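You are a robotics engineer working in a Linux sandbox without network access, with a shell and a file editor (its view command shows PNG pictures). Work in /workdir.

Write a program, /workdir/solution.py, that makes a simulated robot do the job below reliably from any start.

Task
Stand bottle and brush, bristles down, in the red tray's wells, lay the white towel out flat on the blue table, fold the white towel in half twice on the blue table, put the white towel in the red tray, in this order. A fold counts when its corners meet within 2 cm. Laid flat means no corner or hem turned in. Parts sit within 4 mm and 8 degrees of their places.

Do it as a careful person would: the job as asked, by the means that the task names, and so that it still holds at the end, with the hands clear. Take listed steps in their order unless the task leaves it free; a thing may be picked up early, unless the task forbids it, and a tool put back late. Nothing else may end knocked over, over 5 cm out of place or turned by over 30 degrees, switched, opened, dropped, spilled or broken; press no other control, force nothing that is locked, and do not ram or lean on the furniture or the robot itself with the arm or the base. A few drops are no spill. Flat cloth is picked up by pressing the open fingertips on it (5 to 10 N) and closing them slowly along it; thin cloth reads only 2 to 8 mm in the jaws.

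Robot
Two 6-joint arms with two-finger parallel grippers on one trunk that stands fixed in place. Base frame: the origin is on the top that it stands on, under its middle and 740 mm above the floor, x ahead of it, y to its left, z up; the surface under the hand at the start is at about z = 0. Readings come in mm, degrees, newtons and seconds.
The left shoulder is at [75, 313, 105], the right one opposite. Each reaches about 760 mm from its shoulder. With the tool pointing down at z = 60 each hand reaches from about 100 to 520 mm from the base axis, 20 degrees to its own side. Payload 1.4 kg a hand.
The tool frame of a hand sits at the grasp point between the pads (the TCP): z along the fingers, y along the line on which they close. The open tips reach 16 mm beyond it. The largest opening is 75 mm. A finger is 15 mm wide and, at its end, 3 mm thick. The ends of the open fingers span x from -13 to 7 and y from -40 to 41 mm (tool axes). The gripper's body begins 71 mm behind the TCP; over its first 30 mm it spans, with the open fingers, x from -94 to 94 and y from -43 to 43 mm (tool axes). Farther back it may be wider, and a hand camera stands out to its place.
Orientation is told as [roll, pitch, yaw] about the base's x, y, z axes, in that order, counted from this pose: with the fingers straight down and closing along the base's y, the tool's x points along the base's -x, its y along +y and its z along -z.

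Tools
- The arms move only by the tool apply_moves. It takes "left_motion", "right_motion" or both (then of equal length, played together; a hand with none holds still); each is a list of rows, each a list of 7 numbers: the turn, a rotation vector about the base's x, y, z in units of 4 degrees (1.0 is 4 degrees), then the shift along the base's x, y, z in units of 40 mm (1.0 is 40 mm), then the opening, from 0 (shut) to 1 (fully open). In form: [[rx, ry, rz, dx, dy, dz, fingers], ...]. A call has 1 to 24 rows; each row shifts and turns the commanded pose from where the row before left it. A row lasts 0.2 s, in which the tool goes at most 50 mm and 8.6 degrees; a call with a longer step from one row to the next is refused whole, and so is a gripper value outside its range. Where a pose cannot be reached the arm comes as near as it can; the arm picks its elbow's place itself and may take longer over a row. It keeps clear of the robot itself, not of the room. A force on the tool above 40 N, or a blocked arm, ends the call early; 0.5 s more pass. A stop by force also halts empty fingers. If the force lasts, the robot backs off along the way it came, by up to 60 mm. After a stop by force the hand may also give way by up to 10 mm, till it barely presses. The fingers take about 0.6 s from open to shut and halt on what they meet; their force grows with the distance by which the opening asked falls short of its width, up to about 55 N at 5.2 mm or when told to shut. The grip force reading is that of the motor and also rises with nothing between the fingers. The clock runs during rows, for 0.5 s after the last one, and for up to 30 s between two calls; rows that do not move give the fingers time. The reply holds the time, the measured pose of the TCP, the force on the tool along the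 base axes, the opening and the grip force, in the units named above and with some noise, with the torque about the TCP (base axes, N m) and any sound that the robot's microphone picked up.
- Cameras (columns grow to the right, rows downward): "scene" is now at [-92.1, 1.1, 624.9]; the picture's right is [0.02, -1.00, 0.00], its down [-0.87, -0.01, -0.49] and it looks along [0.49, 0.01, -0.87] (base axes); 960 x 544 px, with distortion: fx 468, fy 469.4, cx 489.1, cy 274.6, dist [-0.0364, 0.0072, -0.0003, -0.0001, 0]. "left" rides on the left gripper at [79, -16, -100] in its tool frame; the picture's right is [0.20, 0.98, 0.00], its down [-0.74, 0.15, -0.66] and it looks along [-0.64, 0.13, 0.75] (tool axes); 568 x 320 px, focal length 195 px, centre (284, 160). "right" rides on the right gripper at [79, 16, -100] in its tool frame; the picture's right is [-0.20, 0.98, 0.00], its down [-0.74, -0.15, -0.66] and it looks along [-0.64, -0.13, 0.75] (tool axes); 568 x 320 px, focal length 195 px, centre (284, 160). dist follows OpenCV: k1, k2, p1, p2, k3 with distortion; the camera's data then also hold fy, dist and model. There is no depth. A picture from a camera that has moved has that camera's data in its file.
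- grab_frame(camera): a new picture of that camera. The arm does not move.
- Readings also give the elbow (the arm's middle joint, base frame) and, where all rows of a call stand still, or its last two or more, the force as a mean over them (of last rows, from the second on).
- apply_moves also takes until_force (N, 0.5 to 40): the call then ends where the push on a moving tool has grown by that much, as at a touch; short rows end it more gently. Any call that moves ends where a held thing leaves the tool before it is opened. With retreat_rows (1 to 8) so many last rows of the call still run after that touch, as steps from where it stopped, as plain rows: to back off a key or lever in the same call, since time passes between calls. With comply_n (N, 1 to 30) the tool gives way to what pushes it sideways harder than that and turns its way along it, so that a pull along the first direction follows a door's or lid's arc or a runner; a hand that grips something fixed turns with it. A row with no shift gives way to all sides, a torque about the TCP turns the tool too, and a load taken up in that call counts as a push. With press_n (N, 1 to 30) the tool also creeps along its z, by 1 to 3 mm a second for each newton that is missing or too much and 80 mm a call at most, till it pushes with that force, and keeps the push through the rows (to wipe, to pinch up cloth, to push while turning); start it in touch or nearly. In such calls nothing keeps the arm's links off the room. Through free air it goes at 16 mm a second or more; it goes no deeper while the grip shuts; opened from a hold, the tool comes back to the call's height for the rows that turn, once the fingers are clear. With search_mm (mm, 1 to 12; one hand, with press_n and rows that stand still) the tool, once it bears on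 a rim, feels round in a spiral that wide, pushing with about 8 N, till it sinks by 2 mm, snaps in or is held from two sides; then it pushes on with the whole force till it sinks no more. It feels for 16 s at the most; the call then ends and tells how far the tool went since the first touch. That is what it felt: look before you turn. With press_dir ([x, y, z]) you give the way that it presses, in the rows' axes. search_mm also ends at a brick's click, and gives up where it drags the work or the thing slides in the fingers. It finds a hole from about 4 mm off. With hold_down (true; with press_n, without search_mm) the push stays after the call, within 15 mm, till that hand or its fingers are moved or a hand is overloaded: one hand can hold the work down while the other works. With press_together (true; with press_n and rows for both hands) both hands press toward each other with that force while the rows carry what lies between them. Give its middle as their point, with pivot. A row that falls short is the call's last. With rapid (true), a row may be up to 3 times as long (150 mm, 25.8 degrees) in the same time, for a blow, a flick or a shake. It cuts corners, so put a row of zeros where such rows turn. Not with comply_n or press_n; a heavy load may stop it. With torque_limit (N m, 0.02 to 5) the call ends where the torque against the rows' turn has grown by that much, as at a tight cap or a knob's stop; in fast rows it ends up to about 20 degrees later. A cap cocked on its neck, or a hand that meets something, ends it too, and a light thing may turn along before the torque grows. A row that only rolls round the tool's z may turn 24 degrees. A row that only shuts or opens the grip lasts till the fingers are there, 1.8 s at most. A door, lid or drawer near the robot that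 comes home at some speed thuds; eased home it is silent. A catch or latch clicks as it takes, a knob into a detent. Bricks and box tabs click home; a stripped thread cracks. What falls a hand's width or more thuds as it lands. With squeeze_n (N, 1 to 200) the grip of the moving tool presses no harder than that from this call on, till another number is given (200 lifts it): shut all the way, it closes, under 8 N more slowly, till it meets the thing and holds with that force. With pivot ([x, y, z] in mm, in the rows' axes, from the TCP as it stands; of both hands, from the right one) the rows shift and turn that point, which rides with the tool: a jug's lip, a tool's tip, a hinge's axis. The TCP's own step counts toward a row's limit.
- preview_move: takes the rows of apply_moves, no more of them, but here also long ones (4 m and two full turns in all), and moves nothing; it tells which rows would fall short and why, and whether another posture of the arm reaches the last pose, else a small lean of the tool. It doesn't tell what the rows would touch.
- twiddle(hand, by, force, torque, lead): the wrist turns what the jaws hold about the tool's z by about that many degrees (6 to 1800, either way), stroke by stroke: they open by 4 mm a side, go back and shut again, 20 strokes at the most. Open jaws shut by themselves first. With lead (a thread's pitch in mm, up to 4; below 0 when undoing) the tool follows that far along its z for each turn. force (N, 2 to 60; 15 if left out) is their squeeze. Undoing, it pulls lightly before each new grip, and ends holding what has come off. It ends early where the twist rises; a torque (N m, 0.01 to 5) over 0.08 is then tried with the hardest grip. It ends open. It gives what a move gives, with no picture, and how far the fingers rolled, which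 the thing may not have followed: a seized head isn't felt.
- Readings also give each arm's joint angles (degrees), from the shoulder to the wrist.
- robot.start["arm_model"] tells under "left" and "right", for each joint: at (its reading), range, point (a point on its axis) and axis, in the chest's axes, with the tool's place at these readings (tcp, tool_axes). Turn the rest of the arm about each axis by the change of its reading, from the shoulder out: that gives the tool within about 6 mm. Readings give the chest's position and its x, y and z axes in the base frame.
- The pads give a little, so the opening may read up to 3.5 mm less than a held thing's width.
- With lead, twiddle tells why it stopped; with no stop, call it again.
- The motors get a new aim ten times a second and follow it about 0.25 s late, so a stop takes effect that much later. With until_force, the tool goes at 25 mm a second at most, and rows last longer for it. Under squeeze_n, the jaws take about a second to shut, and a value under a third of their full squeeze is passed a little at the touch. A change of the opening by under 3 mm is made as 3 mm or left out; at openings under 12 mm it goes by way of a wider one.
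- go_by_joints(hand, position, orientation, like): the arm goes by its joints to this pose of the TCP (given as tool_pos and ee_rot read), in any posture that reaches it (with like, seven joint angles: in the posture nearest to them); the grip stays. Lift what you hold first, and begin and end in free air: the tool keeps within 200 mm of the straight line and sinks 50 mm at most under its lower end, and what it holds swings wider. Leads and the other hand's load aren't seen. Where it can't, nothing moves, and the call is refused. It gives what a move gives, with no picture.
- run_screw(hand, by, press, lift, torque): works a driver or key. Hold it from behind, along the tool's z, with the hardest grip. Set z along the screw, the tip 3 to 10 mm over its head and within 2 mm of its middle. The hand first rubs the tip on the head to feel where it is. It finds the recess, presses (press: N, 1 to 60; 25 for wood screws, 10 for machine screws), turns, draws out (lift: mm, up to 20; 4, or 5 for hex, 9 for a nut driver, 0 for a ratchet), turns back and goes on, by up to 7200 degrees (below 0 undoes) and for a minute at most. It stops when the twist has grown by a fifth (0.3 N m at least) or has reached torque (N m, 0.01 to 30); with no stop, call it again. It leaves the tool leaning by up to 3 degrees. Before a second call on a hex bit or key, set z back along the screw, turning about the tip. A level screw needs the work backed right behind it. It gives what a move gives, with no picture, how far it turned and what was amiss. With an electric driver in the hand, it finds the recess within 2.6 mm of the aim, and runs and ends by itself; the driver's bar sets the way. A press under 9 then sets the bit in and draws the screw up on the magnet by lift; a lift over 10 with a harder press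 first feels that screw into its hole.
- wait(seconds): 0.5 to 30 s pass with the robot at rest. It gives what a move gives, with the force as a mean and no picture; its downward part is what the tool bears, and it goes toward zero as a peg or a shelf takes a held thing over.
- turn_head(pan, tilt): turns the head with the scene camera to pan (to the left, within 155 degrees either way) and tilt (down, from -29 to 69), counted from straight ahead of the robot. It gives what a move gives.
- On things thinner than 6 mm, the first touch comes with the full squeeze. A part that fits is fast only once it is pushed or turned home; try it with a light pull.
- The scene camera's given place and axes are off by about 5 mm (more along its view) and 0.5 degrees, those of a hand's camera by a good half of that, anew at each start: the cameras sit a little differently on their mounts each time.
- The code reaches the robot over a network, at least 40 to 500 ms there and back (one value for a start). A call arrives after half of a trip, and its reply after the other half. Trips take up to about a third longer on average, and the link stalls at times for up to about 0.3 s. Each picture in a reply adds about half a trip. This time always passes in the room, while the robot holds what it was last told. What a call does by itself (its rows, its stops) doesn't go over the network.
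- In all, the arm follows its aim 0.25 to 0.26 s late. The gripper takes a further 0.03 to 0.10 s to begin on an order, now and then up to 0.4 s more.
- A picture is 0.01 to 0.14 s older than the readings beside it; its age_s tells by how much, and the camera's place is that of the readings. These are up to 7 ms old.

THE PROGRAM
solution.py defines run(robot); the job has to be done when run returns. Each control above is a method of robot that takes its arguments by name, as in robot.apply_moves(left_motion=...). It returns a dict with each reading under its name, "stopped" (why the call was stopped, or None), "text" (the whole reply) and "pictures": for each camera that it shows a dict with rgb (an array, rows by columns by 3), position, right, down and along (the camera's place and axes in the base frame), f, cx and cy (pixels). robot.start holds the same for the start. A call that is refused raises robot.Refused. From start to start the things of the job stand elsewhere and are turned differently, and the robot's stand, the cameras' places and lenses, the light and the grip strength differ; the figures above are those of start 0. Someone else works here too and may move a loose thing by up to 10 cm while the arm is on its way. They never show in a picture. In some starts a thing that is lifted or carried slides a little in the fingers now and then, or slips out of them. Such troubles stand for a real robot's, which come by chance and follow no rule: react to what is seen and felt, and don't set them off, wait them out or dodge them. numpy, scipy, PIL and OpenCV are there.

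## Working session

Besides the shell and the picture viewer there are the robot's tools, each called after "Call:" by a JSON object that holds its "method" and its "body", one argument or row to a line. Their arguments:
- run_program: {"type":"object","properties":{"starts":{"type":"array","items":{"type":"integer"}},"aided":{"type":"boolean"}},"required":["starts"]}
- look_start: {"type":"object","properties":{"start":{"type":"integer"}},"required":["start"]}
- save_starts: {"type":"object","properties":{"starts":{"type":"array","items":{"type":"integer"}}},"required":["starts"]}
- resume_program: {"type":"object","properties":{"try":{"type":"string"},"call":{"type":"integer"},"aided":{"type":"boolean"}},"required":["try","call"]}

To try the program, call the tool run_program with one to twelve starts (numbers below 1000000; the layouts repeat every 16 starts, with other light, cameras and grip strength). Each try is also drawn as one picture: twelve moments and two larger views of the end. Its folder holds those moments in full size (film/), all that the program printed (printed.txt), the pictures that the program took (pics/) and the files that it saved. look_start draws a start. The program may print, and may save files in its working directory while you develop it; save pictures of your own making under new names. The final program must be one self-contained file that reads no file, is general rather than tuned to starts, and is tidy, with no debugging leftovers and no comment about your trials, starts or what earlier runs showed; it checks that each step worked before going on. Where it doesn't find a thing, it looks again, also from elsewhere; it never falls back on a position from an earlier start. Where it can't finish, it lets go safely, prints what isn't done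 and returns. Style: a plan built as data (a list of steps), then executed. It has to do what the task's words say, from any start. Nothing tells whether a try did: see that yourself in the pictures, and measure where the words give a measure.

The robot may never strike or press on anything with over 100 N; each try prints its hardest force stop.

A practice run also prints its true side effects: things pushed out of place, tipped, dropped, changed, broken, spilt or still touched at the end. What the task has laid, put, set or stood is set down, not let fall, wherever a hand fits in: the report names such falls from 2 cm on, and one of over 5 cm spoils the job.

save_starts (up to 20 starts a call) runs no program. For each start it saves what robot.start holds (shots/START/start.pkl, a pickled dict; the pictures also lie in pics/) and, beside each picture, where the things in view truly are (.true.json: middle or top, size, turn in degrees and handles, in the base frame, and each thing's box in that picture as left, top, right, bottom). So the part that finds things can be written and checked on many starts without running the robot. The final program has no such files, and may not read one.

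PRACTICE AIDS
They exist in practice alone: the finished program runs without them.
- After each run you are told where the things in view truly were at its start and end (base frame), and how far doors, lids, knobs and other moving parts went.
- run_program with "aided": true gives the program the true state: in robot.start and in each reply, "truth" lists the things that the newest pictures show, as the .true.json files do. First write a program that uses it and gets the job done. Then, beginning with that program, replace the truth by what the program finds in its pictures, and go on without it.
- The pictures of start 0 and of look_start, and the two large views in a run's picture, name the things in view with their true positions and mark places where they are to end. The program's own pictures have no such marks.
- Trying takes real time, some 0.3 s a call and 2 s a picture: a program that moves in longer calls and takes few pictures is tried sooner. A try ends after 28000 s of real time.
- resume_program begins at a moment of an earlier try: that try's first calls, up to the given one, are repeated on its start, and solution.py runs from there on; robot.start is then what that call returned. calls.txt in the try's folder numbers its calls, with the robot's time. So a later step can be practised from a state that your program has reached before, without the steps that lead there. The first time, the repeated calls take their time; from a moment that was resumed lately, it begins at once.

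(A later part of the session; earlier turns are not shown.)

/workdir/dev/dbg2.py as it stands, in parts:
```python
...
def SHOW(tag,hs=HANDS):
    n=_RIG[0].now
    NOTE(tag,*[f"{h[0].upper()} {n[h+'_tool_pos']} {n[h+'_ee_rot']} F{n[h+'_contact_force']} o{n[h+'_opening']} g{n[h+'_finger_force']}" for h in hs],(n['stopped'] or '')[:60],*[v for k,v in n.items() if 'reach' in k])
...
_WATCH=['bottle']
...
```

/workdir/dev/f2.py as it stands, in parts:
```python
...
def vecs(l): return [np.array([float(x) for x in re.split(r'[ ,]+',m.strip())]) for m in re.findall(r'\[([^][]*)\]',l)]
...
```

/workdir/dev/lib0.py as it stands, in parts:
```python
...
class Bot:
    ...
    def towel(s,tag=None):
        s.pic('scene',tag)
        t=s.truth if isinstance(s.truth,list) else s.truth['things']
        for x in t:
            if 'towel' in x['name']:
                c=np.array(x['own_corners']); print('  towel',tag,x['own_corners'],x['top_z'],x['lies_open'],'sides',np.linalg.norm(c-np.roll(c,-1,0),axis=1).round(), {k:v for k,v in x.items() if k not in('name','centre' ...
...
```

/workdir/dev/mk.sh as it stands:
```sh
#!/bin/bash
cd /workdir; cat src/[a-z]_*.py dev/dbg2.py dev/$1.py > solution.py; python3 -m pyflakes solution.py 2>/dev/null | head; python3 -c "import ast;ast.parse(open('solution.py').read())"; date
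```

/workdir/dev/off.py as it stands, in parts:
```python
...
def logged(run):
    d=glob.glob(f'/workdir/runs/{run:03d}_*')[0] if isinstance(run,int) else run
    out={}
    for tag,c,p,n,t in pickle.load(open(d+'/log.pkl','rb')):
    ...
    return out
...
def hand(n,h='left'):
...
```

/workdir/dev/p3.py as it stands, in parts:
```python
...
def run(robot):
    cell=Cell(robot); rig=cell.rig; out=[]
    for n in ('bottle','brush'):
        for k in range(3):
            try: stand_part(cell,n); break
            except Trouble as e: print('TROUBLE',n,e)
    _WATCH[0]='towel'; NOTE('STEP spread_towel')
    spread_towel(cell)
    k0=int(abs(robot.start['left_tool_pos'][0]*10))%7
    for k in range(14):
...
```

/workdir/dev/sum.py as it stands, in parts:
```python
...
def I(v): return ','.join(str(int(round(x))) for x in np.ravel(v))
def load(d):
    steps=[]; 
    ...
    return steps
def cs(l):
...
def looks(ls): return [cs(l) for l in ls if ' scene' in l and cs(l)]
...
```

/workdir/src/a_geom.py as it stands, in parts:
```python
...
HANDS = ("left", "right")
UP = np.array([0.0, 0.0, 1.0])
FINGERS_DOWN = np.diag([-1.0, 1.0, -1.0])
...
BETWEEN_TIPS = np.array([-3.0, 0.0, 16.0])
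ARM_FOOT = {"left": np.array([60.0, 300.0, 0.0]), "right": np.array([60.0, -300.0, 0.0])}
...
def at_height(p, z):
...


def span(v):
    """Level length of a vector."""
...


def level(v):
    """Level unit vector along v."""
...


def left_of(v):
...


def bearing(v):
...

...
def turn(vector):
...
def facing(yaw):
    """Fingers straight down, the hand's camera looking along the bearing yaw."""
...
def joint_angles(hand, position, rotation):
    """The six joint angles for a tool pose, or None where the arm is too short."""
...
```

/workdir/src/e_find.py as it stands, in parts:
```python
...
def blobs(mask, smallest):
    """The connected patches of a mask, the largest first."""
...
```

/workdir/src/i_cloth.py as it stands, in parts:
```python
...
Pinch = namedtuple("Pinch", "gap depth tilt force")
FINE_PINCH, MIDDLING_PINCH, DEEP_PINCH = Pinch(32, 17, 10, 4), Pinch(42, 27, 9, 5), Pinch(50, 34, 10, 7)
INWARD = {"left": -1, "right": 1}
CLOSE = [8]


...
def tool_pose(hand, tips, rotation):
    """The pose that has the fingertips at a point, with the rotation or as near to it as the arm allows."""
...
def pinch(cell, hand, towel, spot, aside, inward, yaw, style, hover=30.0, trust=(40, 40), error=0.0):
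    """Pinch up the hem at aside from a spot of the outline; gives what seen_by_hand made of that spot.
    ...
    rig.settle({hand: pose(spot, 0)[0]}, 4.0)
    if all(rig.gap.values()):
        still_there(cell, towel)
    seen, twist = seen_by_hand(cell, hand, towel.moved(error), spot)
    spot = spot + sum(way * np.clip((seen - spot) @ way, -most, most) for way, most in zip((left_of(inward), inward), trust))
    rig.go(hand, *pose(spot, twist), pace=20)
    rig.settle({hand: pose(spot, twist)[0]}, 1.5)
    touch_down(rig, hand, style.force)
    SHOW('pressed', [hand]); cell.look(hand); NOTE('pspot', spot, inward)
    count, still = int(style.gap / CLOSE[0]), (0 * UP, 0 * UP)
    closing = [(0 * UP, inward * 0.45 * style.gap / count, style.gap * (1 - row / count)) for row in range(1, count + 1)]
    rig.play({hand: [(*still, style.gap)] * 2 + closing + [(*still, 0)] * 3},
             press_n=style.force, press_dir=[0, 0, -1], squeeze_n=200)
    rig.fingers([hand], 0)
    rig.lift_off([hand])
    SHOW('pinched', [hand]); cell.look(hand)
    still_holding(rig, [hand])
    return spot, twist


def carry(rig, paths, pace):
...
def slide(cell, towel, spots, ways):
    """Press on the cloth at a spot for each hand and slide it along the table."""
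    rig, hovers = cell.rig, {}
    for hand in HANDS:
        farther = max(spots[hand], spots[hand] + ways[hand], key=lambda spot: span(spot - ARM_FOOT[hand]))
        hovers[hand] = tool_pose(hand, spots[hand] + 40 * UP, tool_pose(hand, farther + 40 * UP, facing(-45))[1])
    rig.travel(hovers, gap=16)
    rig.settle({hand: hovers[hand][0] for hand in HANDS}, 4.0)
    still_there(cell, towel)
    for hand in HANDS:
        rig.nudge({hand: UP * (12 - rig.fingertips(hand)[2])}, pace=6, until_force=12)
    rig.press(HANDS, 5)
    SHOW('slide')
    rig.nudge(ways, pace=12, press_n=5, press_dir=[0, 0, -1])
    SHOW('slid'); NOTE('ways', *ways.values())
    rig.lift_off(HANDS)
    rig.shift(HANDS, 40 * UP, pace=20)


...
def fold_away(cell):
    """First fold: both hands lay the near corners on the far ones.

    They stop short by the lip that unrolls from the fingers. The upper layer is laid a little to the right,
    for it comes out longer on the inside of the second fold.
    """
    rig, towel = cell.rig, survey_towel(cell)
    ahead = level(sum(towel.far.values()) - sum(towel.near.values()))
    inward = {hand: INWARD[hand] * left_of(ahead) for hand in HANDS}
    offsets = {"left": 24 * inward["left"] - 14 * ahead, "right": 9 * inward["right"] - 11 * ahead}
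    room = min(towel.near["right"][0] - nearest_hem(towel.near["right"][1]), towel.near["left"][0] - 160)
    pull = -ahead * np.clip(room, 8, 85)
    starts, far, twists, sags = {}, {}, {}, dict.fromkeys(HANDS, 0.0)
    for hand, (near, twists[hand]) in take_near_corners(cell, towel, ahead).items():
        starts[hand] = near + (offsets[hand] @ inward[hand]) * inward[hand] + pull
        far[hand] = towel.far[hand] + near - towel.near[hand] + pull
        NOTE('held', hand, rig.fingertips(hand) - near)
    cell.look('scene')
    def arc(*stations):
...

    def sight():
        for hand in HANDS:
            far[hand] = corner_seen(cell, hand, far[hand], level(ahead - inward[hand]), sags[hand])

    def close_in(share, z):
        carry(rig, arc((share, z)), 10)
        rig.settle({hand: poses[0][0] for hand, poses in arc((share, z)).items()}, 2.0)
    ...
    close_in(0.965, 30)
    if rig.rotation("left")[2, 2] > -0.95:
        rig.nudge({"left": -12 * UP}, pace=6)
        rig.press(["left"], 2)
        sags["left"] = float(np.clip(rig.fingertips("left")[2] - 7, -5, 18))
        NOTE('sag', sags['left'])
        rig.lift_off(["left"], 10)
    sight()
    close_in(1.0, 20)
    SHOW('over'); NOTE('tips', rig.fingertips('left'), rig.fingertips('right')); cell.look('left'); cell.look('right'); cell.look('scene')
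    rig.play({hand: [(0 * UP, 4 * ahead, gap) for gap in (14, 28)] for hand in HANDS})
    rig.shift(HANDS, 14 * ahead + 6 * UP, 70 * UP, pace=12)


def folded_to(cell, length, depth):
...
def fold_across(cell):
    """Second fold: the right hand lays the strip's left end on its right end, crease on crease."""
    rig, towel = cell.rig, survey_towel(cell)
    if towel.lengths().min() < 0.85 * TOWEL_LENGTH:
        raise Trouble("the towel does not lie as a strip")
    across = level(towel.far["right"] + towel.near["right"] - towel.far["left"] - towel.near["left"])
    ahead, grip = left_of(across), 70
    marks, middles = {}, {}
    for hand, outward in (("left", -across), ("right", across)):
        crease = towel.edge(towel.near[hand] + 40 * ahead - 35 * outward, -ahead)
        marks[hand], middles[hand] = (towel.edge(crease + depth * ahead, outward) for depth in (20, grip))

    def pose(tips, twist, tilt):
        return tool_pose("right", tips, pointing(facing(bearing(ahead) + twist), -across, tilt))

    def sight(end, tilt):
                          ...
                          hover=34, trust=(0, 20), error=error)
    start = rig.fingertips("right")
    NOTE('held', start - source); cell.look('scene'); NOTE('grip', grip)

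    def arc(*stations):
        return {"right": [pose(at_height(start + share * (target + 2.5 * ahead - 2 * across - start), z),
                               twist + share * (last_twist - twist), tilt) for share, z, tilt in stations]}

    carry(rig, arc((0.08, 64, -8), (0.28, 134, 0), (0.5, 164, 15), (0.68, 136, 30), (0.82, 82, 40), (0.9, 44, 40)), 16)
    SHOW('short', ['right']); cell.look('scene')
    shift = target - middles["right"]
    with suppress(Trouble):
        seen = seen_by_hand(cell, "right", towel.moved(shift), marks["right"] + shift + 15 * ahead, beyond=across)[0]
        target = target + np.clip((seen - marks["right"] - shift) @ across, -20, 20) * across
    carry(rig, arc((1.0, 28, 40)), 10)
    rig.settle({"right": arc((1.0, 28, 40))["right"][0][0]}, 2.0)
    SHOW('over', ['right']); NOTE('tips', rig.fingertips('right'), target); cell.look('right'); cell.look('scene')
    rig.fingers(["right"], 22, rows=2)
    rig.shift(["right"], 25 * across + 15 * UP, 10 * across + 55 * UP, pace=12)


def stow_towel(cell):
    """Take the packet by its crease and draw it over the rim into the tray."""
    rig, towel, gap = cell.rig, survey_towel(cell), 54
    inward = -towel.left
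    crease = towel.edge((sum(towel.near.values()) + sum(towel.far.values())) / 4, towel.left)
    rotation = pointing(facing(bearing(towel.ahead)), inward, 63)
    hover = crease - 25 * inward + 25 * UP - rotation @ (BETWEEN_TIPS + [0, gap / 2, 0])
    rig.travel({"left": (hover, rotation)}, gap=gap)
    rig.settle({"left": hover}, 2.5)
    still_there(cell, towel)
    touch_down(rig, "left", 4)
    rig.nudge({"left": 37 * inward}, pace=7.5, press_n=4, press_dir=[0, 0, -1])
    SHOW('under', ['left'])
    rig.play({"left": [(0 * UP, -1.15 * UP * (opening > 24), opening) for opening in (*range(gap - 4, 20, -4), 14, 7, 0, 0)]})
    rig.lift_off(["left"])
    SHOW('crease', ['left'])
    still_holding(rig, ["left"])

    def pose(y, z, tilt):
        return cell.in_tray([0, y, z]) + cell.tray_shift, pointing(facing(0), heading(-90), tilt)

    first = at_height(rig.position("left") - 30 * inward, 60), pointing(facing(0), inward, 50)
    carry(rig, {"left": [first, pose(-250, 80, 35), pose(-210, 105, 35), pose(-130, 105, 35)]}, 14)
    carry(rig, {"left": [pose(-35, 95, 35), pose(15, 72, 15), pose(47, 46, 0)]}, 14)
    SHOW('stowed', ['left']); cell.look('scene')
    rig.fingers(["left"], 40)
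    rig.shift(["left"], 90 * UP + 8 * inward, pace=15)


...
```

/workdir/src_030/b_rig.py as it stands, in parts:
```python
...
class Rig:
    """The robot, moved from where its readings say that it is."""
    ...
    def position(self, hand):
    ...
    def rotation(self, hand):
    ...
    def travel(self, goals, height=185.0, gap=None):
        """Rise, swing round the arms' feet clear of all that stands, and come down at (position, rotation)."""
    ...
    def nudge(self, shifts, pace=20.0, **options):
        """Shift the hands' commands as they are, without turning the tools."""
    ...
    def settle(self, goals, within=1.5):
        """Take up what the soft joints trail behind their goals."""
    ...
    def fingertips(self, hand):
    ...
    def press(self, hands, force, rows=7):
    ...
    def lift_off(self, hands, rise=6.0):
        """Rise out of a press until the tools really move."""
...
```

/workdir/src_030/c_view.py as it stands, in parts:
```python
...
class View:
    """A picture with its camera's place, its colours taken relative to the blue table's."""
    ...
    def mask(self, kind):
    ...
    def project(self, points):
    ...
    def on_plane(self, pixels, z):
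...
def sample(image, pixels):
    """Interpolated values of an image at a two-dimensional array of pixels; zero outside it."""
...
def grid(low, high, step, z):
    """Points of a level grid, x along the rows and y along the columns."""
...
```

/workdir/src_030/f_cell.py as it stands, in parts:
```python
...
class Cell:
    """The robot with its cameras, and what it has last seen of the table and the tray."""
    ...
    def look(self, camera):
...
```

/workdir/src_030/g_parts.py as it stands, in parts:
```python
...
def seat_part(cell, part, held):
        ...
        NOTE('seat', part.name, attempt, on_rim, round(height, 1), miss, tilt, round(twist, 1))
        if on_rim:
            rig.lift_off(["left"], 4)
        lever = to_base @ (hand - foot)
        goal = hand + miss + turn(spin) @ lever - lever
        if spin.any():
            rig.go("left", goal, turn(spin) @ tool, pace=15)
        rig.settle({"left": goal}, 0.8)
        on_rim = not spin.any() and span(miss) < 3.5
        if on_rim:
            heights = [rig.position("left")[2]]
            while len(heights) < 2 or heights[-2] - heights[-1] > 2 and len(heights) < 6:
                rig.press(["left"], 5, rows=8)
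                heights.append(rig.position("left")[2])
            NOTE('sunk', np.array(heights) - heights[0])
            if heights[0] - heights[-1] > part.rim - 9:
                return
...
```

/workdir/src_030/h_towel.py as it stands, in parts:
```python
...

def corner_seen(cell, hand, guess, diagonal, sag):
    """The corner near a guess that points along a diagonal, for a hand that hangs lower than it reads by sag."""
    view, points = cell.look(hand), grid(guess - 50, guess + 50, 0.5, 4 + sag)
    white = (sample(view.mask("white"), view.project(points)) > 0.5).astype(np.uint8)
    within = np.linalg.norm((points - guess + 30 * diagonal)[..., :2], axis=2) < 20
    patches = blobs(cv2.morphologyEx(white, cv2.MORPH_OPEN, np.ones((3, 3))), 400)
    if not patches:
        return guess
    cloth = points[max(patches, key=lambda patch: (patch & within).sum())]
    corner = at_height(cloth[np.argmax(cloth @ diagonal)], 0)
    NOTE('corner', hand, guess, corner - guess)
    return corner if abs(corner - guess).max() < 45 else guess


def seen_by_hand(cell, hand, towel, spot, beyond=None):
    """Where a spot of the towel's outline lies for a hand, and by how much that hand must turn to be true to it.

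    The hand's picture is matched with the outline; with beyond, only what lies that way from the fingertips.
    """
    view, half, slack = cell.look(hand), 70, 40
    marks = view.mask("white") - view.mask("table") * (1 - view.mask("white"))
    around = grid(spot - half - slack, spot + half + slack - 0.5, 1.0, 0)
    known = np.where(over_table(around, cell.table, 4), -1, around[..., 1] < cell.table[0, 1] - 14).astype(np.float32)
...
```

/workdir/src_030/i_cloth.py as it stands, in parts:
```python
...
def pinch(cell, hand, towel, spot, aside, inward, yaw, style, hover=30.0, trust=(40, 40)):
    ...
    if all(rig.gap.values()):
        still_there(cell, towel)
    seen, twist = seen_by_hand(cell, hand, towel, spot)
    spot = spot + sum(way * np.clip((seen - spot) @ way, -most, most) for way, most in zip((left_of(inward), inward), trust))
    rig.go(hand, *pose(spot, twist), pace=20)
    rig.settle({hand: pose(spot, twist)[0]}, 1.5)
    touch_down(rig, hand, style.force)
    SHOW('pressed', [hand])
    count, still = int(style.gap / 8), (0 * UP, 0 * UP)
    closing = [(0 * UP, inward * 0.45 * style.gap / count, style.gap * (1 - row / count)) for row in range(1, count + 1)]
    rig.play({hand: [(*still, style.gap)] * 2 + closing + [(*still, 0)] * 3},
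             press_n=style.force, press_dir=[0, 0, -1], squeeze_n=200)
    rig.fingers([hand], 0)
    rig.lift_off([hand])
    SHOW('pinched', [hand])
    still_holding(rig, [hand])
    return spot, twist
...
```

View /tmp/a.png

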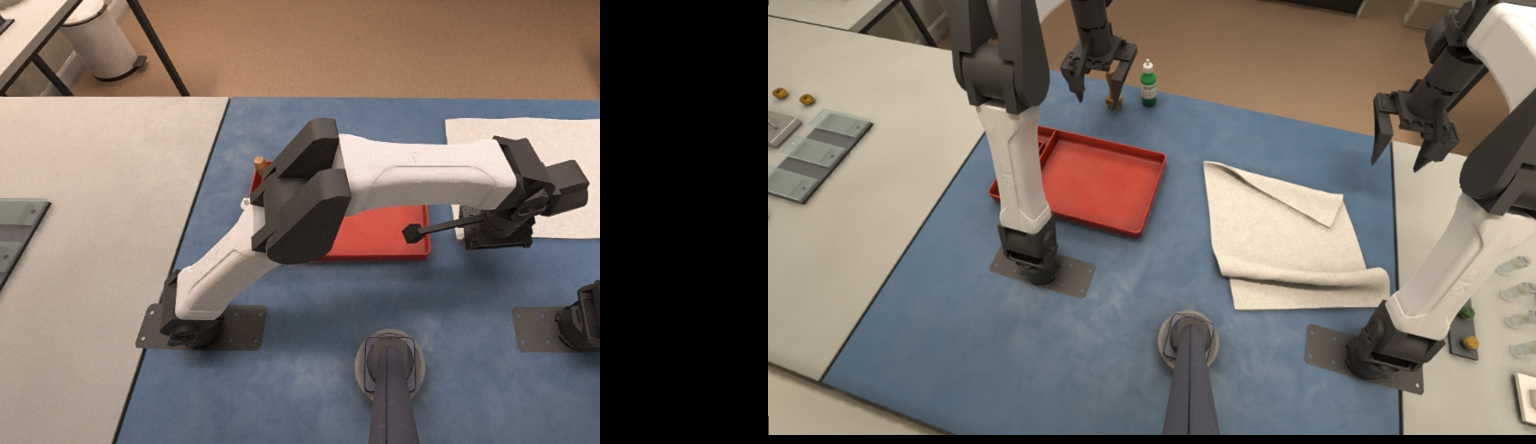

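```bash
cd /workdir && awk '$2>266 && $2<291' runs/032_start39/calls.txt; cat > /tmp/q.py <<'E'
exec(open('dev/off.py').read())
LG=logged('/workdir/runs/032_start39')
n=LG['045_scene'][1]; print(n['left_tool_pos'],n['left_ee_rot'],n['left_opening'])
class Rb: start=n
r=Rig(Rb()); out=[]
def play(steps,**k):
    p,R=r.position('left'),r.rotation('left')
    for spin,shift,g in steps['left']:
        p=p+shift; R=turn(spin)@R; print(p.round(),joint_angles('left',p,R).round(),round(np.degrees(np.arccos(-R[2,2]))))
    return True
r.play=play
r.travel({'left':hand(LG['046_scene'][1])})
E
python3 /tmp/q.py | tail -22
```

```text
180 267.1 s apply_moves
181 268.0 s apply_moves
182 268.9 s apply_moves
183 269.9 s apply_moves
184 275.4 s apply_moves
185 277.9 s apply_moves
186 278.0 s grab_frame
187 278.5 s grab_frame
188 284.2 s apply_moves
189 287.0 s apply_moves
190 287.9 s apply_moves
191 288.8 s apply_moves
192 288.9 s grab_frame
193 289.2 s grab_frame
194 290.2 s apply_moves
[426. 438. 185.] [-18.  26.  58.  82.  96.  -5.] 16
[436. 401. 185.] [-12.  26.  59.  81.  97.  -5.] 16
[446. 365. 185.] [-6. 26. 58. 82. 97. -5.] 16
[456. 328. 185.] [-0. 27. 57. 81. 98. -6.] 17
[465. 291. 185.] [ 5. 28. 55. 80. 98. -6.] 18
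[475. 254. 185.] [10. 31. 51. 81. 98. -7.] 19
[463. 216. 185.] [16. 30. 52. 81. 99. -7.] 18
[451. 178. 185.] [22. 29. 54. 81. 99. -8.] 19
[438. 139. 185.] [ 28.  30.  53.  81. 100.  -8.] 19
[426. 101. 185.] [ 33.  30.  53.  80. 100.  -8.] 20
[414.  63. 185.] [ 39.  32.  50.  80. 101.  -9.] 21
[402.  25. 185.] [ 44.  35.  46.  81. 101. -10.] 22
[369.  -2. 185.] [ 50.  34.  47.  81. 102. -10.] 21
[337. -29. 185.] [ 56.  33.  49.  80. 102. -11.] 22
[304. -55. 185.] [ 61.  33.  48.  80. 103. -11.] 22
[272. -82. 185.] [ 67.  35.  45.  82. 103. -11.] 22
[ 239. -109.  185.] [ 73.  35.  45.  79. 104. -12.] 24
[ 207. -135.  185.] [ 78.  35.  46.  75. 104. -13.] 27
[ 207. -135.  150.] [ 77.  40.  45.  77. 104. -13.] 22
[ 207. -135.  115.] [ 77.  45.  45.  78. 103. -13.] 18
[ 207. -135.   81.] [ 77.  45.  52.  72. 103. -13.] 16
[ 207. -135.   46.] [ 77.  45.  61.  64. 103. -13.] 16
```

```bash
cd /workdir && cat > dev/p6.py <<'E'
def run(robot):
    cell=Cell(robot); rig=cell.rig
    _WATCH[0]='zzz'
    def tr():
        cell.look('scene'); x=[q for q in cell.truth if q['name']=='red tray' and 'centre' in q]
        print(np.round(rig.position('left')),rig.now['left_joint angles'],x[-1]['centre'] if x else None)
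    P=Rig.play; saved=[]
    def fake(self,steps,**k): saved.append(steps['left']); return True
    Rig.play=fake
    R=Rotation.from_euler('xyz',[14.8,-7,-90],degrees=True).as_matrix()@FINGERS_DOWN
    rig.travel({'left':(np.array([206.8,-135.4,45.8]),R)},gap=26)
    Rig.play=P; rows=saved[0]
    for a,b in ((0,len(rows)-14),(len(rows)-14,len(rows)-9),(len(rows)-9,len(rows)-4),(len(rows)-4,len(rows)-2),(len(rows)-2,len(rows))):
        rig.play({'left':rows[a:b]}); tr()
E
python3 - <<'E'
s=open('/workdir/dev/p6.py').read().replace("cell=Cell(robot); rig","cell=Cell.__new__(Cell); cell.robot=robot; cell.rig=Rig(robot); rig")
open('/workdir/dev/p6.py','w').write(s)
E
bash dev/mk.sh p6
```

```text
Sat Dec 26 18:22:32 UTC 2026
```

Call:
{"method": "resume_program", "body": {
  "try": "032_start39",
  "call": 187,
  "aided": true
}}

```text
start 39: the program ran to its end; ended at 291 s after 10 calls; force stops 0; side effects: none; picture: runs/035_start39/film.png
truly, at the start (base frame, mm): green spotter bottle middle [450.0, 3.0, 62.0], turned 151.0 degrees; tamping brush middle [516.0, 230.0, 53.0], turned -33.0 degrees; white towel middle [265.0, -324.0, 9.0], its own corners [[280.0, -415.0, 9.0], [468.0, -189.0, 18.0], [146.0, -188.0, 3.0], [112.0, -476.0, 3.0]], 67% lying open; blue table top [265.0, -90.0, 0.0], turned -90.0 degrees; red tray top [265.0, 68.0, 4.0], turned 90.0 degrees; red tray middle [265.0, 100.0, 18.0], turned 90.0 degrees; red carpet disc middle [291.0, -670.0, 24.0], turned 90.0 degrees; blue carpet disc middle [237.0, -670.0, 24.0], turned 90.0 degrees; disc stand middle [210.0, -670.0, 9.0], turned 90.0 degrees; green carpet disc middle [183.0, -670.0, 24.0], turned 90.0 degrees
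truly, at the end (base frame, mm): green spotter bottle middle [221.0, 227.0, 66.0], turned 112.0 degrees; tamping brush middle [312.0, 229.0, 57.0], turned -87.0 degrees; white towel middle [364.0, -327.0, 3.0], its own corners [[217.0, -543.0, 4.0], [515.0, -538.0, 3.0], [508.0, -124.0, 4.0], [210.0, -121.0, 11.0]], 100% lying open; blue table top [265.0, -90.0, 0.0], turned -90.0 degrees; white extractor lid middle [65.0, -845.0, 21.0], turned 90.0 degrees; collecting vial middle [196.0, -765.0, 28.0], turned 90.0 degrees; red tray middle [269.0, 97.0, 18.0], turned 91.0 degrees; leaflet middle [-109.0, -970.0, 133.0], turned 90.0 degrees; green carpet disc middle [183.0, -670.0, 24.0], turned 90.0 degrees; collecting vial middle [248.0, -765.0, 28.0], turned 90.0 degrees; disc stand middle [210.0, -670.0, 9.0], turned 90.0 degrees; blue carpet disc middle [237.0, -670.0, 24.0], turned 90.0 degrees; residue extractor middle [222.0, -960.0, 46.0], turned 90.0 degrees; collecting vial middle [300.0, -765.0, 28.0], turned 90.0 degrees; red carpet disc middle [291.0, -670.0, 24.0], turned 90.0 degrees
[452. 174. 185.] [22.4, 29.0, 0.0, 54.2, 80.1, 99.4, -6.9] [269.0, 97.0, 18.0]
[368.  -5. 188.] [50.2, 33.1, 0.0, 47.6, 80.5, 101.9, -9.3] [269.0, 97.0, 18.0]
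[ 203. -136.  194.] [78.1, 34.7, 0.0, 45.4, 75.9, 104.6, -11.9] [269.0, 97.0, 18.0]
[ 203. -139.  122.] [78.0, 44.2, 0.0, 44.7, 77.9, 103.7, -12.5] [269.0, 97.0, 18.0]
[ 204. -141.   56.] [77.8, 44.1, 0.0, 60.0, 64.2, 103.4, -12.3] [269.0, 97.0, 18.0]
```

```bash
cd /workdir && cat > /tmp/q.py <<'E'
exec(open('dev/off.py').read())
LG=logged('/workdir/runs/032_start39')
for k in LG:
    if k[:3] in('041','042','043','044','045','046','110','111','112','113','114') and 'scene' in k: print(k,LG[k][1]['clock'],LG[k][1]['left_tool_pos'],LG[k][1]['left_ee_rot'],LG[k][1]['left_joint angles'],[(q['name'],q.get('centre')) for q in LG[k][2] if 'tray' in q['name'] and 'centre' in q or 'bottle' in q['name']])
E
python3 /tmp/q.py
```

```text
041_scene 248.3 [44.7, 649.0, 195.3] [0.6, -13.5, 91.5] [-92.2, 17.1, 0.0, 67.7, 81.7, 90.4, -0.7] [('green spotter bottle', [220.0, 231.0, 66.0])]
042_scene 248.3 [44.7, 649.0, 195.3] [0.6, -13.5, 91.5] [-92.2, 17.1, 0.0, 67.7, 81.7, 90.4, -0.7] [('green spotter bottle', [220.0, 231.0, 66.0])]
043_scene 259.8 [422.9, -130.7, 47.4] [-2.7, -41.7, -43.5] [50.0, 39.8, 0.0, 75.9, 22.6, 91.6, 4.9] [('green spotter bottle', [220.0, 231.0, 66.0]), ('red tray', [265.0, 100.0, 18.0])]
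044_scene 277.9 [52.4, 655.2, 184.9] [0.3, -12.0, 91.7] [-91.1, 19.4, 0.0, 67.1, 81.5, 90.4, 0.6] [('green spotter bottle', [221.0, 227.0, 66.0])]
045_scene 277.9 [52.4, 655.2, 184.9] [0.3, -12.0, 91.7] [-91.1, 19.4, 0.0, 67.1, 81.5, 90.4, 0.6] [('green spotter bottle', [221.0, 227.0, 66.0])]
046_scene 288.8 [206.8, -135.4, 45.8] [14.8, -7.0, -90.0] [77.2, 44.8, 0.0, 61.0, 64.1, 102.8, -13.1] [('green spotter bottle', [221.0, 227.0, 66.0]), ('red tray', [269.0, 97.0, 18.0])]
110_scene 594.2 [47.9, 645.9, 199.5] [0.6, -13.6, 91.5] [-91.7, 16.5, 0.0, 67.4, 82.4, 90.5, -0.2] [('green spotter bottle', [221.0, 227.0, 66.0])]
111_scene 604.3 [432.4, -134.6, 47.4] [-2.2, -44.0, -43.4] [49.7, 40.3, 0.0, 76.2, 19.4, 92.2, 4.5] [('green spotter bottle', [221.0, 227.0, 66.0]), ('red tray', [269.0, 97.0, 18.0])]
112_scene 622.6 [50.9, 652.2, 193.4] [0.5, -13.0, 91.9] [-91.3, 18.2, 0.0, 66.7, 82.2, 90.6, 0.6] [('green spotter bottle', [223.0, 224.0, 66.0])]
113_scene 622.6 [50.9, 652.2, 193.4] [0.5, -13.0, 91.9] [-91.3, 18.2, 0.0, 66.7, 82.2, 90.6, 0.6] [('green spotter bottle', [223.0, 224.0, 66.0])]
114_scene 632.6 [207.3, -148.6, 46.0] [20.6, -10.4, -88.9] [79.2, 44.1, 0.0, 63.1, 58.9, 108.5, -10.1] [('green spotter bottle', [223.0, 224.0, 66.0]), ('red tray', [274.0, 94.0, 18.0])]
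```

```bash
cd /workdir && python3 - <<'E'
def rep(a,b):
    global s
    assert s.count(a)==1,(s.count(a),a)
    s=s.replace(a,b)
p='src/i_cloth.py'; s=open(p).read()
rep('''FINE_PINCH, MIDDLING_PINCH, DEEP_PINCH = Pinch(32, 17, 10, 4), Pinch(42, 27, 9, 5), Pinch(50, 34, 10, 7)''',
'''FINE_PINCH, FIRM_PINCH = Pinch(32, 17, 17, 4), Pinch(34, 18, 12, 5)
MIDDLING_PINCH, DEEP_PINCH = Pinch(42, 27, 9, 5), Pinch(50, 34, 10, 7)''')
rep('CLOSE = [8]\n',''); rep('style.gap / CLOSE[0]','style.gap / 8')
rep('''; cell.look(hand); NOTE('pspot', spot, inward)''','')
rep('''SHOW('pinched', [hand]); cell.look(hand)''','''SHOW('pinched', [hand])''')
rep('''    for hand in HANDS:
        farther = max(spots[hand], spots[hand] + ways[hand], key=lambda spot: span(spot - ARM_FOOT[hand]))
        hovers[hand] = tool_pose(hand, spots[hand] + 40 * UP, tool_pose(hand, farther + 40 * UP, facing(-45))[1])''',
'''    for hand, yaw in zip(HANDS, (-120, -45)):
        farther = max(spots[hand], spots[hand] + ways[hand], key=lambda spot: span(spot - ARM_FOOT[hand]))
        hovers[hand] = tool_pose(hand, spots[hand] + 40 * UP, tool_pose(hand, farther + 40 * UP, facing(yaw))[1])''')
rep('''    for hand in HANDS:
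        for style in (FINE_PINCH, MIDDLING_PINCH):
            try:
                sightings[hand] = pinch(cell, hand, towel, towel.near[hand], 13 * INWARD[hand] * left_of(ahead), ahead,
                                        bearing(ahead) - 90, style)''','''    for hand, aside in zip(HANDS, (-13, 17)):
        for style in (FINE_PINCH, FIRM_PINCH, MIDDLING_PINCH):
            try:
                sightings[hand] = pinch(cell, hand, towel, towel.near[hand], aside * left_of(ahead), ahead,
                                        bearing(ahead) - 90, style)''')
rep('"right": 9 * inward["right"] - 11 * ahead','"right": 13 * inward["right"] - 11 * ahead')
rep('''    def sight():
        for hand in HANDS:
            far[hand] = corner_seen(cell, hand, far[hand], level(ahead - inward[hand]), sags[hand])
''','''    def sight():
        """Follow the far corners; gives by how much they were missed."""
        before = dict(far)
        far.update({hand: corner_seen(cell, hand, far[hand], ahead, inward[hand], sags[hand]) for hand in HANDS})
        return max((far[hand] - before[hand]) @ ahead for hand in HANDS)
''')
rep('''    close_in(1.0, 20)
''','''    close_in(1.0, 20)
    if sight() > 5:
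        NOTE('chase')
        carry(rig, arc((1.0, 36)), 10)
        close_in(1.0, 20)
''')
rep('ahead, grip = left_of(across), 70','ahead, grip = left_of(across), 90')
rep('''(target + 2.5 * ahead - 2 * across - start)''','''(target - 6 * ahead - 2 * across - start)''')
rep('''twist + share * (last_twist - twist), tilt)''','''twist + share * (last_twist - 7 - twist), tilt)''')
rep('''(0.5, 164, 15), (0.68, 136, 30), (0.82, 82, 40), (0.9, 44, 40)), 16)''','''(0.5, 166, 15), (0.7, 146, 30), (0.86, 102, 40), (0.94, 58, 40)), 16)''')
rep('''    carry(rig, arc((1.0, 28, 40)), 10)
    rig.settle({"right": arc((1.0, 28, 40))["right"][0][0]}, 2.0)''','''    carry(rig, arc((1.0, 26, 40)), 10)
    rig.settle({"right": arc((1.0, 26, 40))["right"][0][0]}, 2.0)''')
rep('''    rig.nudge({"left": 37 * inward}, pace=7.5, press_n=4, press_dir=[0, 0, -1])
''','''    rig.lift_off(["left"], 2)
    rig.nudge({"left": 22 * inward}, pace=7.5)
    rig.press(["left"], 2, rows=4)
    rig.nudge({"left": 15 * inward + 2 * UP}, pace=5)
''')
rep('''-1.15 * UP * (opening > 24)''','''-1.2 * UP * (20 < opening < 46)''')
open(p,'w').write(s)

p='src/h_towel.py'; s=open(p).read()
a=s.index('def corner_seen'); b=s.index('def seen_by_hand')
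s=s[:a]+'''def corner_seen(cell, hand, guess, ahead, inward, sag):
    """The far corner near a guess, ahead of the fingers of a hand that hangs lower than it reads by sag."""
    view, points = cell.look(hand), grid(guess - 50, guess + 50, 0.5, 4 + sag)
    fingers = view.on_plane(view.project(cell.rig.fingertips(hand)), 4 + sag)
    white = (sample(view.mask("white"), view.project(points)) > 0.5) & ((points - fingers) @ ahead > 2)
    within = np.linalg.norm((points - guess - 28 * inward + 8 * ahead)[..., :2], axis=2) < 20
    patches = blobs(cv2.morphologyEx(white.astype(np.uint8), cv2.MORPH_OPEN, np.ones((3, 3))), 300)
    if not patches:
        return guess
    cloth = points[max(patches, key=lambda patch: (patch & within).sum())]
    corner = at_height(cloth[np.argmax(cloth @ (ahead - inward))], 0)
    NOTE('corner', hand, guess, corner - guess)
    return corner if abs(corner - guess).max() < 45 else guess


'''+s[b:]
open(p,'w').write(s)
p='src/g_parts.py'; s=open(p).read()
rep('on_rim = not spin.any() and span(miss) < 3.5','on_rim = not spin.any() and span(miss) < (8 if on_rim else 3.5)')
open(p,'w').write(s)
E
cat > /tmp/q.py <<'E'
exec(open('dev/off.py').read())
exec(open('/workdir/dev/f2.py').read().split('for run in')[0])
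NOTE=lambda *a:None
class C: pass
n_=0
for run in ('030','031','032'):
  for d in sorted(glob.glob(f'/workdir/runs/{run}_start*')):
    s=d.split('start')[1]; LG=logged(d)
    for n,ls in load(d):
        if n=='fold_away' and any(' over ' in l for l in ls):
            a=looks(ls)[0][0]; order=np.argsort(a[:,0]); far=sorted(order[2:],key=lambda i:-a[i,1])
            for k,h in enumerate(HANDS):
                L=[l for l in ls if ' look ' in l and l.split()[3]==h][-3:]; K=[vecs(l) for l in ls if 'corner '+h in l]
                if len(K)<2: continue
                g=K[0][0]; o=[]; t=[]
                for j,l in enumerate(L):
                    p,nw,_=LG[l.split()[2]+'_'+h]; c=C(); c.look=lambda h:View(p); c.rig=C(); c.rig.fingertips=lambda h:hand(nw,h)[0]+hand(nw,h)[1]@BETWEEN_TIPS
                    sag=([float(l.split()[-1]) for l in ls if ' sag ' in l]+[0])[0] if h=='left' and j else 0
                    g2=corner_seen(c,h,g,np.array([1.,0,0]),np.array([0,INWARD[h],0.]),sag); o.append((g2-g)[:2]); g=g2; t.append(cs(l)[0][far[k],:2])
                e1=o[1]-(t[1]-t[0]); e2=o[2]-(t[2]-t[1]); n_+=1
                if abs(o[0]-K[0][1][:2]).max()>2 or abs(e2).max()>3 or not o[2].any(): print(run,s,h,*map(I,o),'old',I(K[0][1][:2]),I(K[1][1][:2]),'resid',I(e1),I(e2))
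            break
print(n_)
E
python3 /tmp/q.py
```

```text
030 11 left -10,0 -14,16 -2,10 old -10,0 -16,20 resid -12,10 -4,6
030 2 left -11,7 1,0 6,0 old -13,10 2,-2 resid 1,0 0,2
030 3 left 11,6 4,-4 2,2 old 11,6 4,-4 resid 4,-4 -4,4
030 7 left 13,0 -10,7 -2,11 old 12,0 -14,27 resid -19,7 2,4
030 7 right 0,0 0,0 0,-2 old 50,-50 50,-50 resid -1,0 -7,-10
030 8 left 6,-9 -6,-6 0,0 old 6,-9 -10,16 resid -8,-8 0,0
030 9 left -5,-7 0,0 0,2 old -6,-6 -1,2 resid 0,0 -4,2
031 18 right 0,0 -13,4 6,8 old 50,-50 -13,4 resid -20,4 3,4
031 23 left 15,-10 0,0 -15,22 old 14,-10 -16,22 resid -2,0 -15,22
031 23 right -14,-17 0,-2 -2,-6 old -14,-16 0,-3 resid 0,-2 -2,-6
031 24 left 0,-1 0,0 -13,18 old 0,-1 -12,14 resid 0,0 -11,12
032 39 left 17,-10 -3,22 0,6 old 14,-7 0,18 resid -27,24 2,6
032 40 left 10,-11 0,0 -10,12 old 10,-11 -12,19 resid 0,-1 -10,12
032 40 right 0,0 0,0 0,0 old 50,-50 50,-50 resid -7,-2 -5,-2
032 47 left -11,3 -2,0 0,0 old -11,3 -2,0 resid -2,0 1,0
64
```

```bash
cd /workdir && wc -l src/*.py && cat dev/mk.sh && cat src/a_geom.py src/b_rig.py
```

```text
  125 src/a_geom.py
  124 src/b_rig.py
   68 src/c_view.py
  118 src/d_shapes.py
   76 src/e_find.py
   47 src/f_cell.py
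  222 src/g_parts.py
  132 src/h_towel.py
  390 src/i_cloth.py
   49 src/z_plan.py
 1351 total
#!/bin/bash
cd /workdir; cat src/[a-z]_*.py dev/dbg2.py dev/$1.py > solution.py; python3 -m pyflakes solution.py 2>/dev/null | head; python3 -c "import ast;ast.parse(open('solution.py').read())"; date
from collections import namedtuple
from contextlib import suppress

import cv2
import numpy as np
from scipy.optimize import least_squares
from scipy.spatial.transform import Rotation

# All lengths are in mm and all angles in degrees, in the robot's base frame.

HANDS = ("left", "right")
UP = np.array([0.0, 0.0, 1.0])
FINGERS_DOWN = np.diag([-1.0, 1.0, -1.0])
FULL_OPENING = 75.0
BETWEEN_TIPS = np.array([-3.0, 0.0, 16.0])
ARM_FOOT = {"left": np.array([60.0, 300.0, 0.0]), "right": np.array([60.0, -300.0, 0.0])}


class Trouble(Exception):
    """A step did not go as it should."""


# ---------------------------------------------------------------- geometry

def at_height(p, z):
    return np.array([p[0], p[1], z], float)


def span(v):
    """Level length of a vector."""
    return float(np.hypot(v[0], v[1]))


def level(v):
    """Level unit vector along v."""
    return at_height(v, 0) / max(span(v), 1e-9)


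def left_of(v):
    return np.array([-v[1], v[0], 0.0])


def bearing(v):
    return float(np.degrees(np.arctan2(v[1], v[0])))


def heading(angle):
    return np.array([np.cos(np.radians(angle)), np.sin(np.radians(angle)), 0.0])


def wrapped(angle, period=360.0):
    return (angle + period / 2) % period - period / 2


def turn(vector):
    return Rotation.from_rotvec(vector, degrees=True).as_matrix()


def turn_between(start, end):
    return Rotation.from_matrix(end @ start.T).as_rotvec(degrees=True)


def facing(yaw):
    """Fingers straight down, the hand's camera looking along the bearing yaw."""
    return turn(UP * yaw) @ FINGERS_DOWN


def yaw_of(rotation):
    return bearing(rotation[:, 1]) - 90


def pointing(rotation, direction, angle):
    """The same tool, leaned so that its fingers point toward a level direction."""
    return turn(-left_of(level(direction)) * angle) @ rotation


def aligning(start, end):
    """The smallest rotation that takes one unit vector to another."""
    axis = np.cross(start, end)
    return turn(axis / max(np.linalg.norm(axis), 1e-9) * np.degrees(np.arccos(np.clip(start @ end, -1, 1))))


def joint_angles(hand, position, rotation):
    """The six joint angles for a tool pose, or None where the arm is too short."""
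    upper, fore = 264.0, 252.3
    tool_x, tool_z = rotation[:, 0], rotation[:, 2]
    knuckle = position - 44.7 * tool_x - 166.0 * tool_z - ARM_FOOT[hand]
    out = level(knuckle)
    pitch = np.arctan2(tool_z @ out, tool_z[2]) % (2 * np.pi)
    wrist = span(knuckle) - 20.0 - 74.1 * np.sin(pitch), knuckle[2] - 105.0 - 74.1 * np.cos(pitch)
    stretch = np.hypot(*wrist)
    if not 60.0 < stretch < 498.0:
        return None
    shoulder = np.arctan2(*wrist) - np.arccos((stretch**2 + upper**2 - fore**2) / (2 * stretch * upper))
    elbow = np.arccos((stretch**2 - upper**2 - fore**2) / (2 * upper * fore)) + np.radians(13.77)
    hinge = np.sin(pitch) * UP - np.cos(pitch) * out
    roll = np.arctan2(np.cross(hinge, tool_x) @ tool_z, -hinge @ tool_x)
    swing = np.arccos(np.clip(-tool_z @ left_of(out), -1, 1))
    return np.degrees([-np.arctan2(out[1], out[0]), shoulder, elbow, pitch - shoulder - elbow, swing, roll])


def reaches(hand, position, rotation):
    angles = joint_angles(hand, position, rotation)
    return angles is not None and bool(np.all(angles > [-140, -80, 5, -82, 10, -114])
                                       and np.all(angles < [165, 110, 168, 82, 170, 114]))


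def leaned(hand, position, rotation, direction=None):
    """The rotation with the least lean (away from the arm's foot, unless told) that reaches, or None."""
    direction = position - ARM_FOOT[hand] if direction is None else direction
    options = (pointing(rotation, direction, angle) for angle in range(80))
    return next((option for option in options if reaches(hand, position, option)), None)


def within_reach(hand, position, rotation):
    """A rotation near the wanted one with which the hand gets to a position."""
    outward = position - ARM_FOOT[hand]
    easing = turn_between(rotation, pointing(facing(bearing(outward)), outward, 25))
    for share in np.linspace(0, 1, 11):
        found = leaned(hand, position, turn(share * easing) @ rotation)
        if found is not None:
            return found
    raise Trouble(f"the {hand} hand cannot reach {np.round(position)}")



# ---------------------------------------------------------------- the robot

class Rig:
    """The robot, moved from where its readings say that it is."""

    def __init__(self, robot):
        self.robot = robot
        self.now = robot.start
        self.gap = {hand: self.opening(hand) if self.opening(hand) > 12 else 0.0 for hand in HANDS}

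    def position(self, hand):
        return np.array(self.now[hand + "_tool_pos"], float)

    def rotation(self, hand):
        return Rotation.from_euler("xyz", self.now[hand + "_ee_rot"], degrees=True).as_matrix() @ FINGERS_DOWN

    def opening(self, hand):
        return float(self.now[hand + "_opening"])

    def cut_short(self):
        return bool(self.now["stopped"]) or any("out of reach" in key for key in self.now)

    def play(self, steps, **options):
        """Run rows given per hand as (turn, shift, opening); False if they ended early."""
        rows = {hand + "_motion": [[*map(float, np.r_[np.divide(spin, 4), np.divide(shift, 40)]),
                                    float(np.clip(gap / FULL_OPENING, 0, 1))] for spin, shift, gap in own]
                for hand, own in steps.items()}
        for hand, own in steps.items():
            self.gap[hand] = own[-1][2]
        for first in range(0, len(next(iter(rows.values()))), 24):
            self.now = self.robot.apply_moves(**{key: own[first:first + 24] for key, own in rows.items()}, **options)
            if self.cut_short():
                return False
        return True

    def move(self, paths, pace=35.0, gap=None, **options):
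        """Take one or both hands through lists of (position, rotation), leaning where the reach needs it."""
        last = {hand: (self.position(hand), self.rotation(hand)) for hand in paths}
        sent = dict(last)
        steps = {hand: [] for hand in paths}
        for goals in zip(*paths.values()):
            legs = {hand: (np.asarray(p, float) - last[hand][0], turn_between(last[hand][1], r))
                    for hand, (p, r) in zip(paths, goals)}
            count = max(int(np.ceil(max(np.linalg.norm(shift) / pace, np.linalg.norm(spin) / 7.0, 1e-6)))
                        for shift, spin in legs.values())
            for _ in range(count):
                rows = {}
                for hand, (shift, spin) in legs.items():
                    p, r = last[hand] = last[hand][0] + shift / count, turn(spin / count) @ last[hand][1]
                    r = within_reach(hand, p, r)
                    rows[hand] = turn_between(sent[hand][1], r), p - sent[hand][0]
                    sent[hand] = p, r
                parts = max(int(np.linalg.norm(spin) / 8.2) + 1 for spin, _ in rows.values())
                for hand, (spin, shift) in rows.items():
                    steps[hand] += [(spin / parts, shift / parts, self.gap[hand] if gap is None else gap)] * parts
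        return self.play(steps, **options)

    def go(self, hand, position, rotation=None, **options):
        return self.move({hand: [(position, self.rotation(hand) if rotation is None else rotation)]}, **options)

    def shift(self, hands, *steps, **options):
        """Take the hands through the same steps one after the other."""
        return self.move({hand: [(self.position(hand) + way, self.rotation(hand)) for way in np.cumsum(steps, 0)]
                          for hand in hands}, **options)

    def travel(self, goals, height=185.0, gap=None):
        """Rise, swing round the arms' feet clear of all that stands, and come down at (position, rotation)."""
        paths = {}
        for hand, (position, rotation) in goals.items():
            ends = [(self.position(hand), self.rotation(hand)), (np.asarray(position, float), rotation)]
            polar = np.array([[span(p - ARM_FOOT[hand]), bearing(p - ARM_FOOT[hand]),
                               wrapped(yaw_of(r) - bearing(p - ARM_FOOT[hand])), max(p[2], height)] for p, r in ends])
            paths[hand] = [(at_height(ends[0][0], polar[0, 3]), ends[0][1])]
            for share in np.arange(1, 6) / 5:
                radius, angle, roll, z = polar[0] + share * (polar[1] - polar[0])
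                tilt = sum(weight * turn_between(facing(yaw_of(r)), r) @ facing(yaw_of(r))
                           for weight, (_, r) in zip((1 - share, share), ends))
                paths[hand].append((ARM_FOOT[hand] + radius * heading(angle) + z * UP, facing(angle + roll) @ turn(tilt)))
            paths[hand].append(ends[1])
        if not self.move(paths, pace=45, gap=gap):
            raise Trouble("an arm was stopped on its way")

    def nudge(self, shifts, pace=20.0, **options):
        """Shift the hands' commands as they are, without turning the tools."""
        count = int(max(np.linalg.norm(shift) for shift in shifts.values()) / pace) + 1
        return self.play({hand: [(0 * UP, np.divide(shift, count), self.gap[hand])] * count
                          for hand, shift in shifts.items()}, **options)

    def settle(self, goals, within=1.5):
        """Take up what the soft joints trail behind their goals."""
        for _ in range(4):
            misses = {hand: goal - self.position(hand) for hand, goal in goals.items()}
            misses = {hand: miss for hand, miss in misses.items() if np.linalg.norm(miss) > within}
            if not misses:
                break
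            self.nudge(misses)

    def fingertips(self, hand):
        return self.position(hand) + self.rotation(hand) @ BETWEEN_TIPS

    def fingers(self, hands, gap, rows=1, **options):
        return self.play({hand: [(0 * UP, 0 * UP, self.gap[hand] + (gap - self.gap[hand]) * (row + 1) / rows)
                                 for row in range(rows)] for hand in hands}, **options)

    def press(self, hands, force, rows=7):
        self.play({hand: [(0 * UP, 0 * UP, self.gap[hand])] * rows for hand in hands},
                  press_n=force, press_dir=[0, 0, -1])

    def lift_off(self, hands, rise=6.0):
        """Rise out of a press until the tools really move."""
        goals = {hand: self.position(hand)[2] + rise for hand in hands}
        for _ in range(6):
            low = {hand: UP * (goal - self.position(hand)[2] + 6) for hand, goal in goals.items()
                   if self.position(hand)[2] < goal - 1}
            if not low:
                break
            self.nudge(low)


    def withdraw(self, hands):
        """Open the fingers where they are and rise."""
        self.fingers(hands, 50, rows=2, squeeze_n=200)
        self.shift(hands, 70 * UP, pace=20)
```

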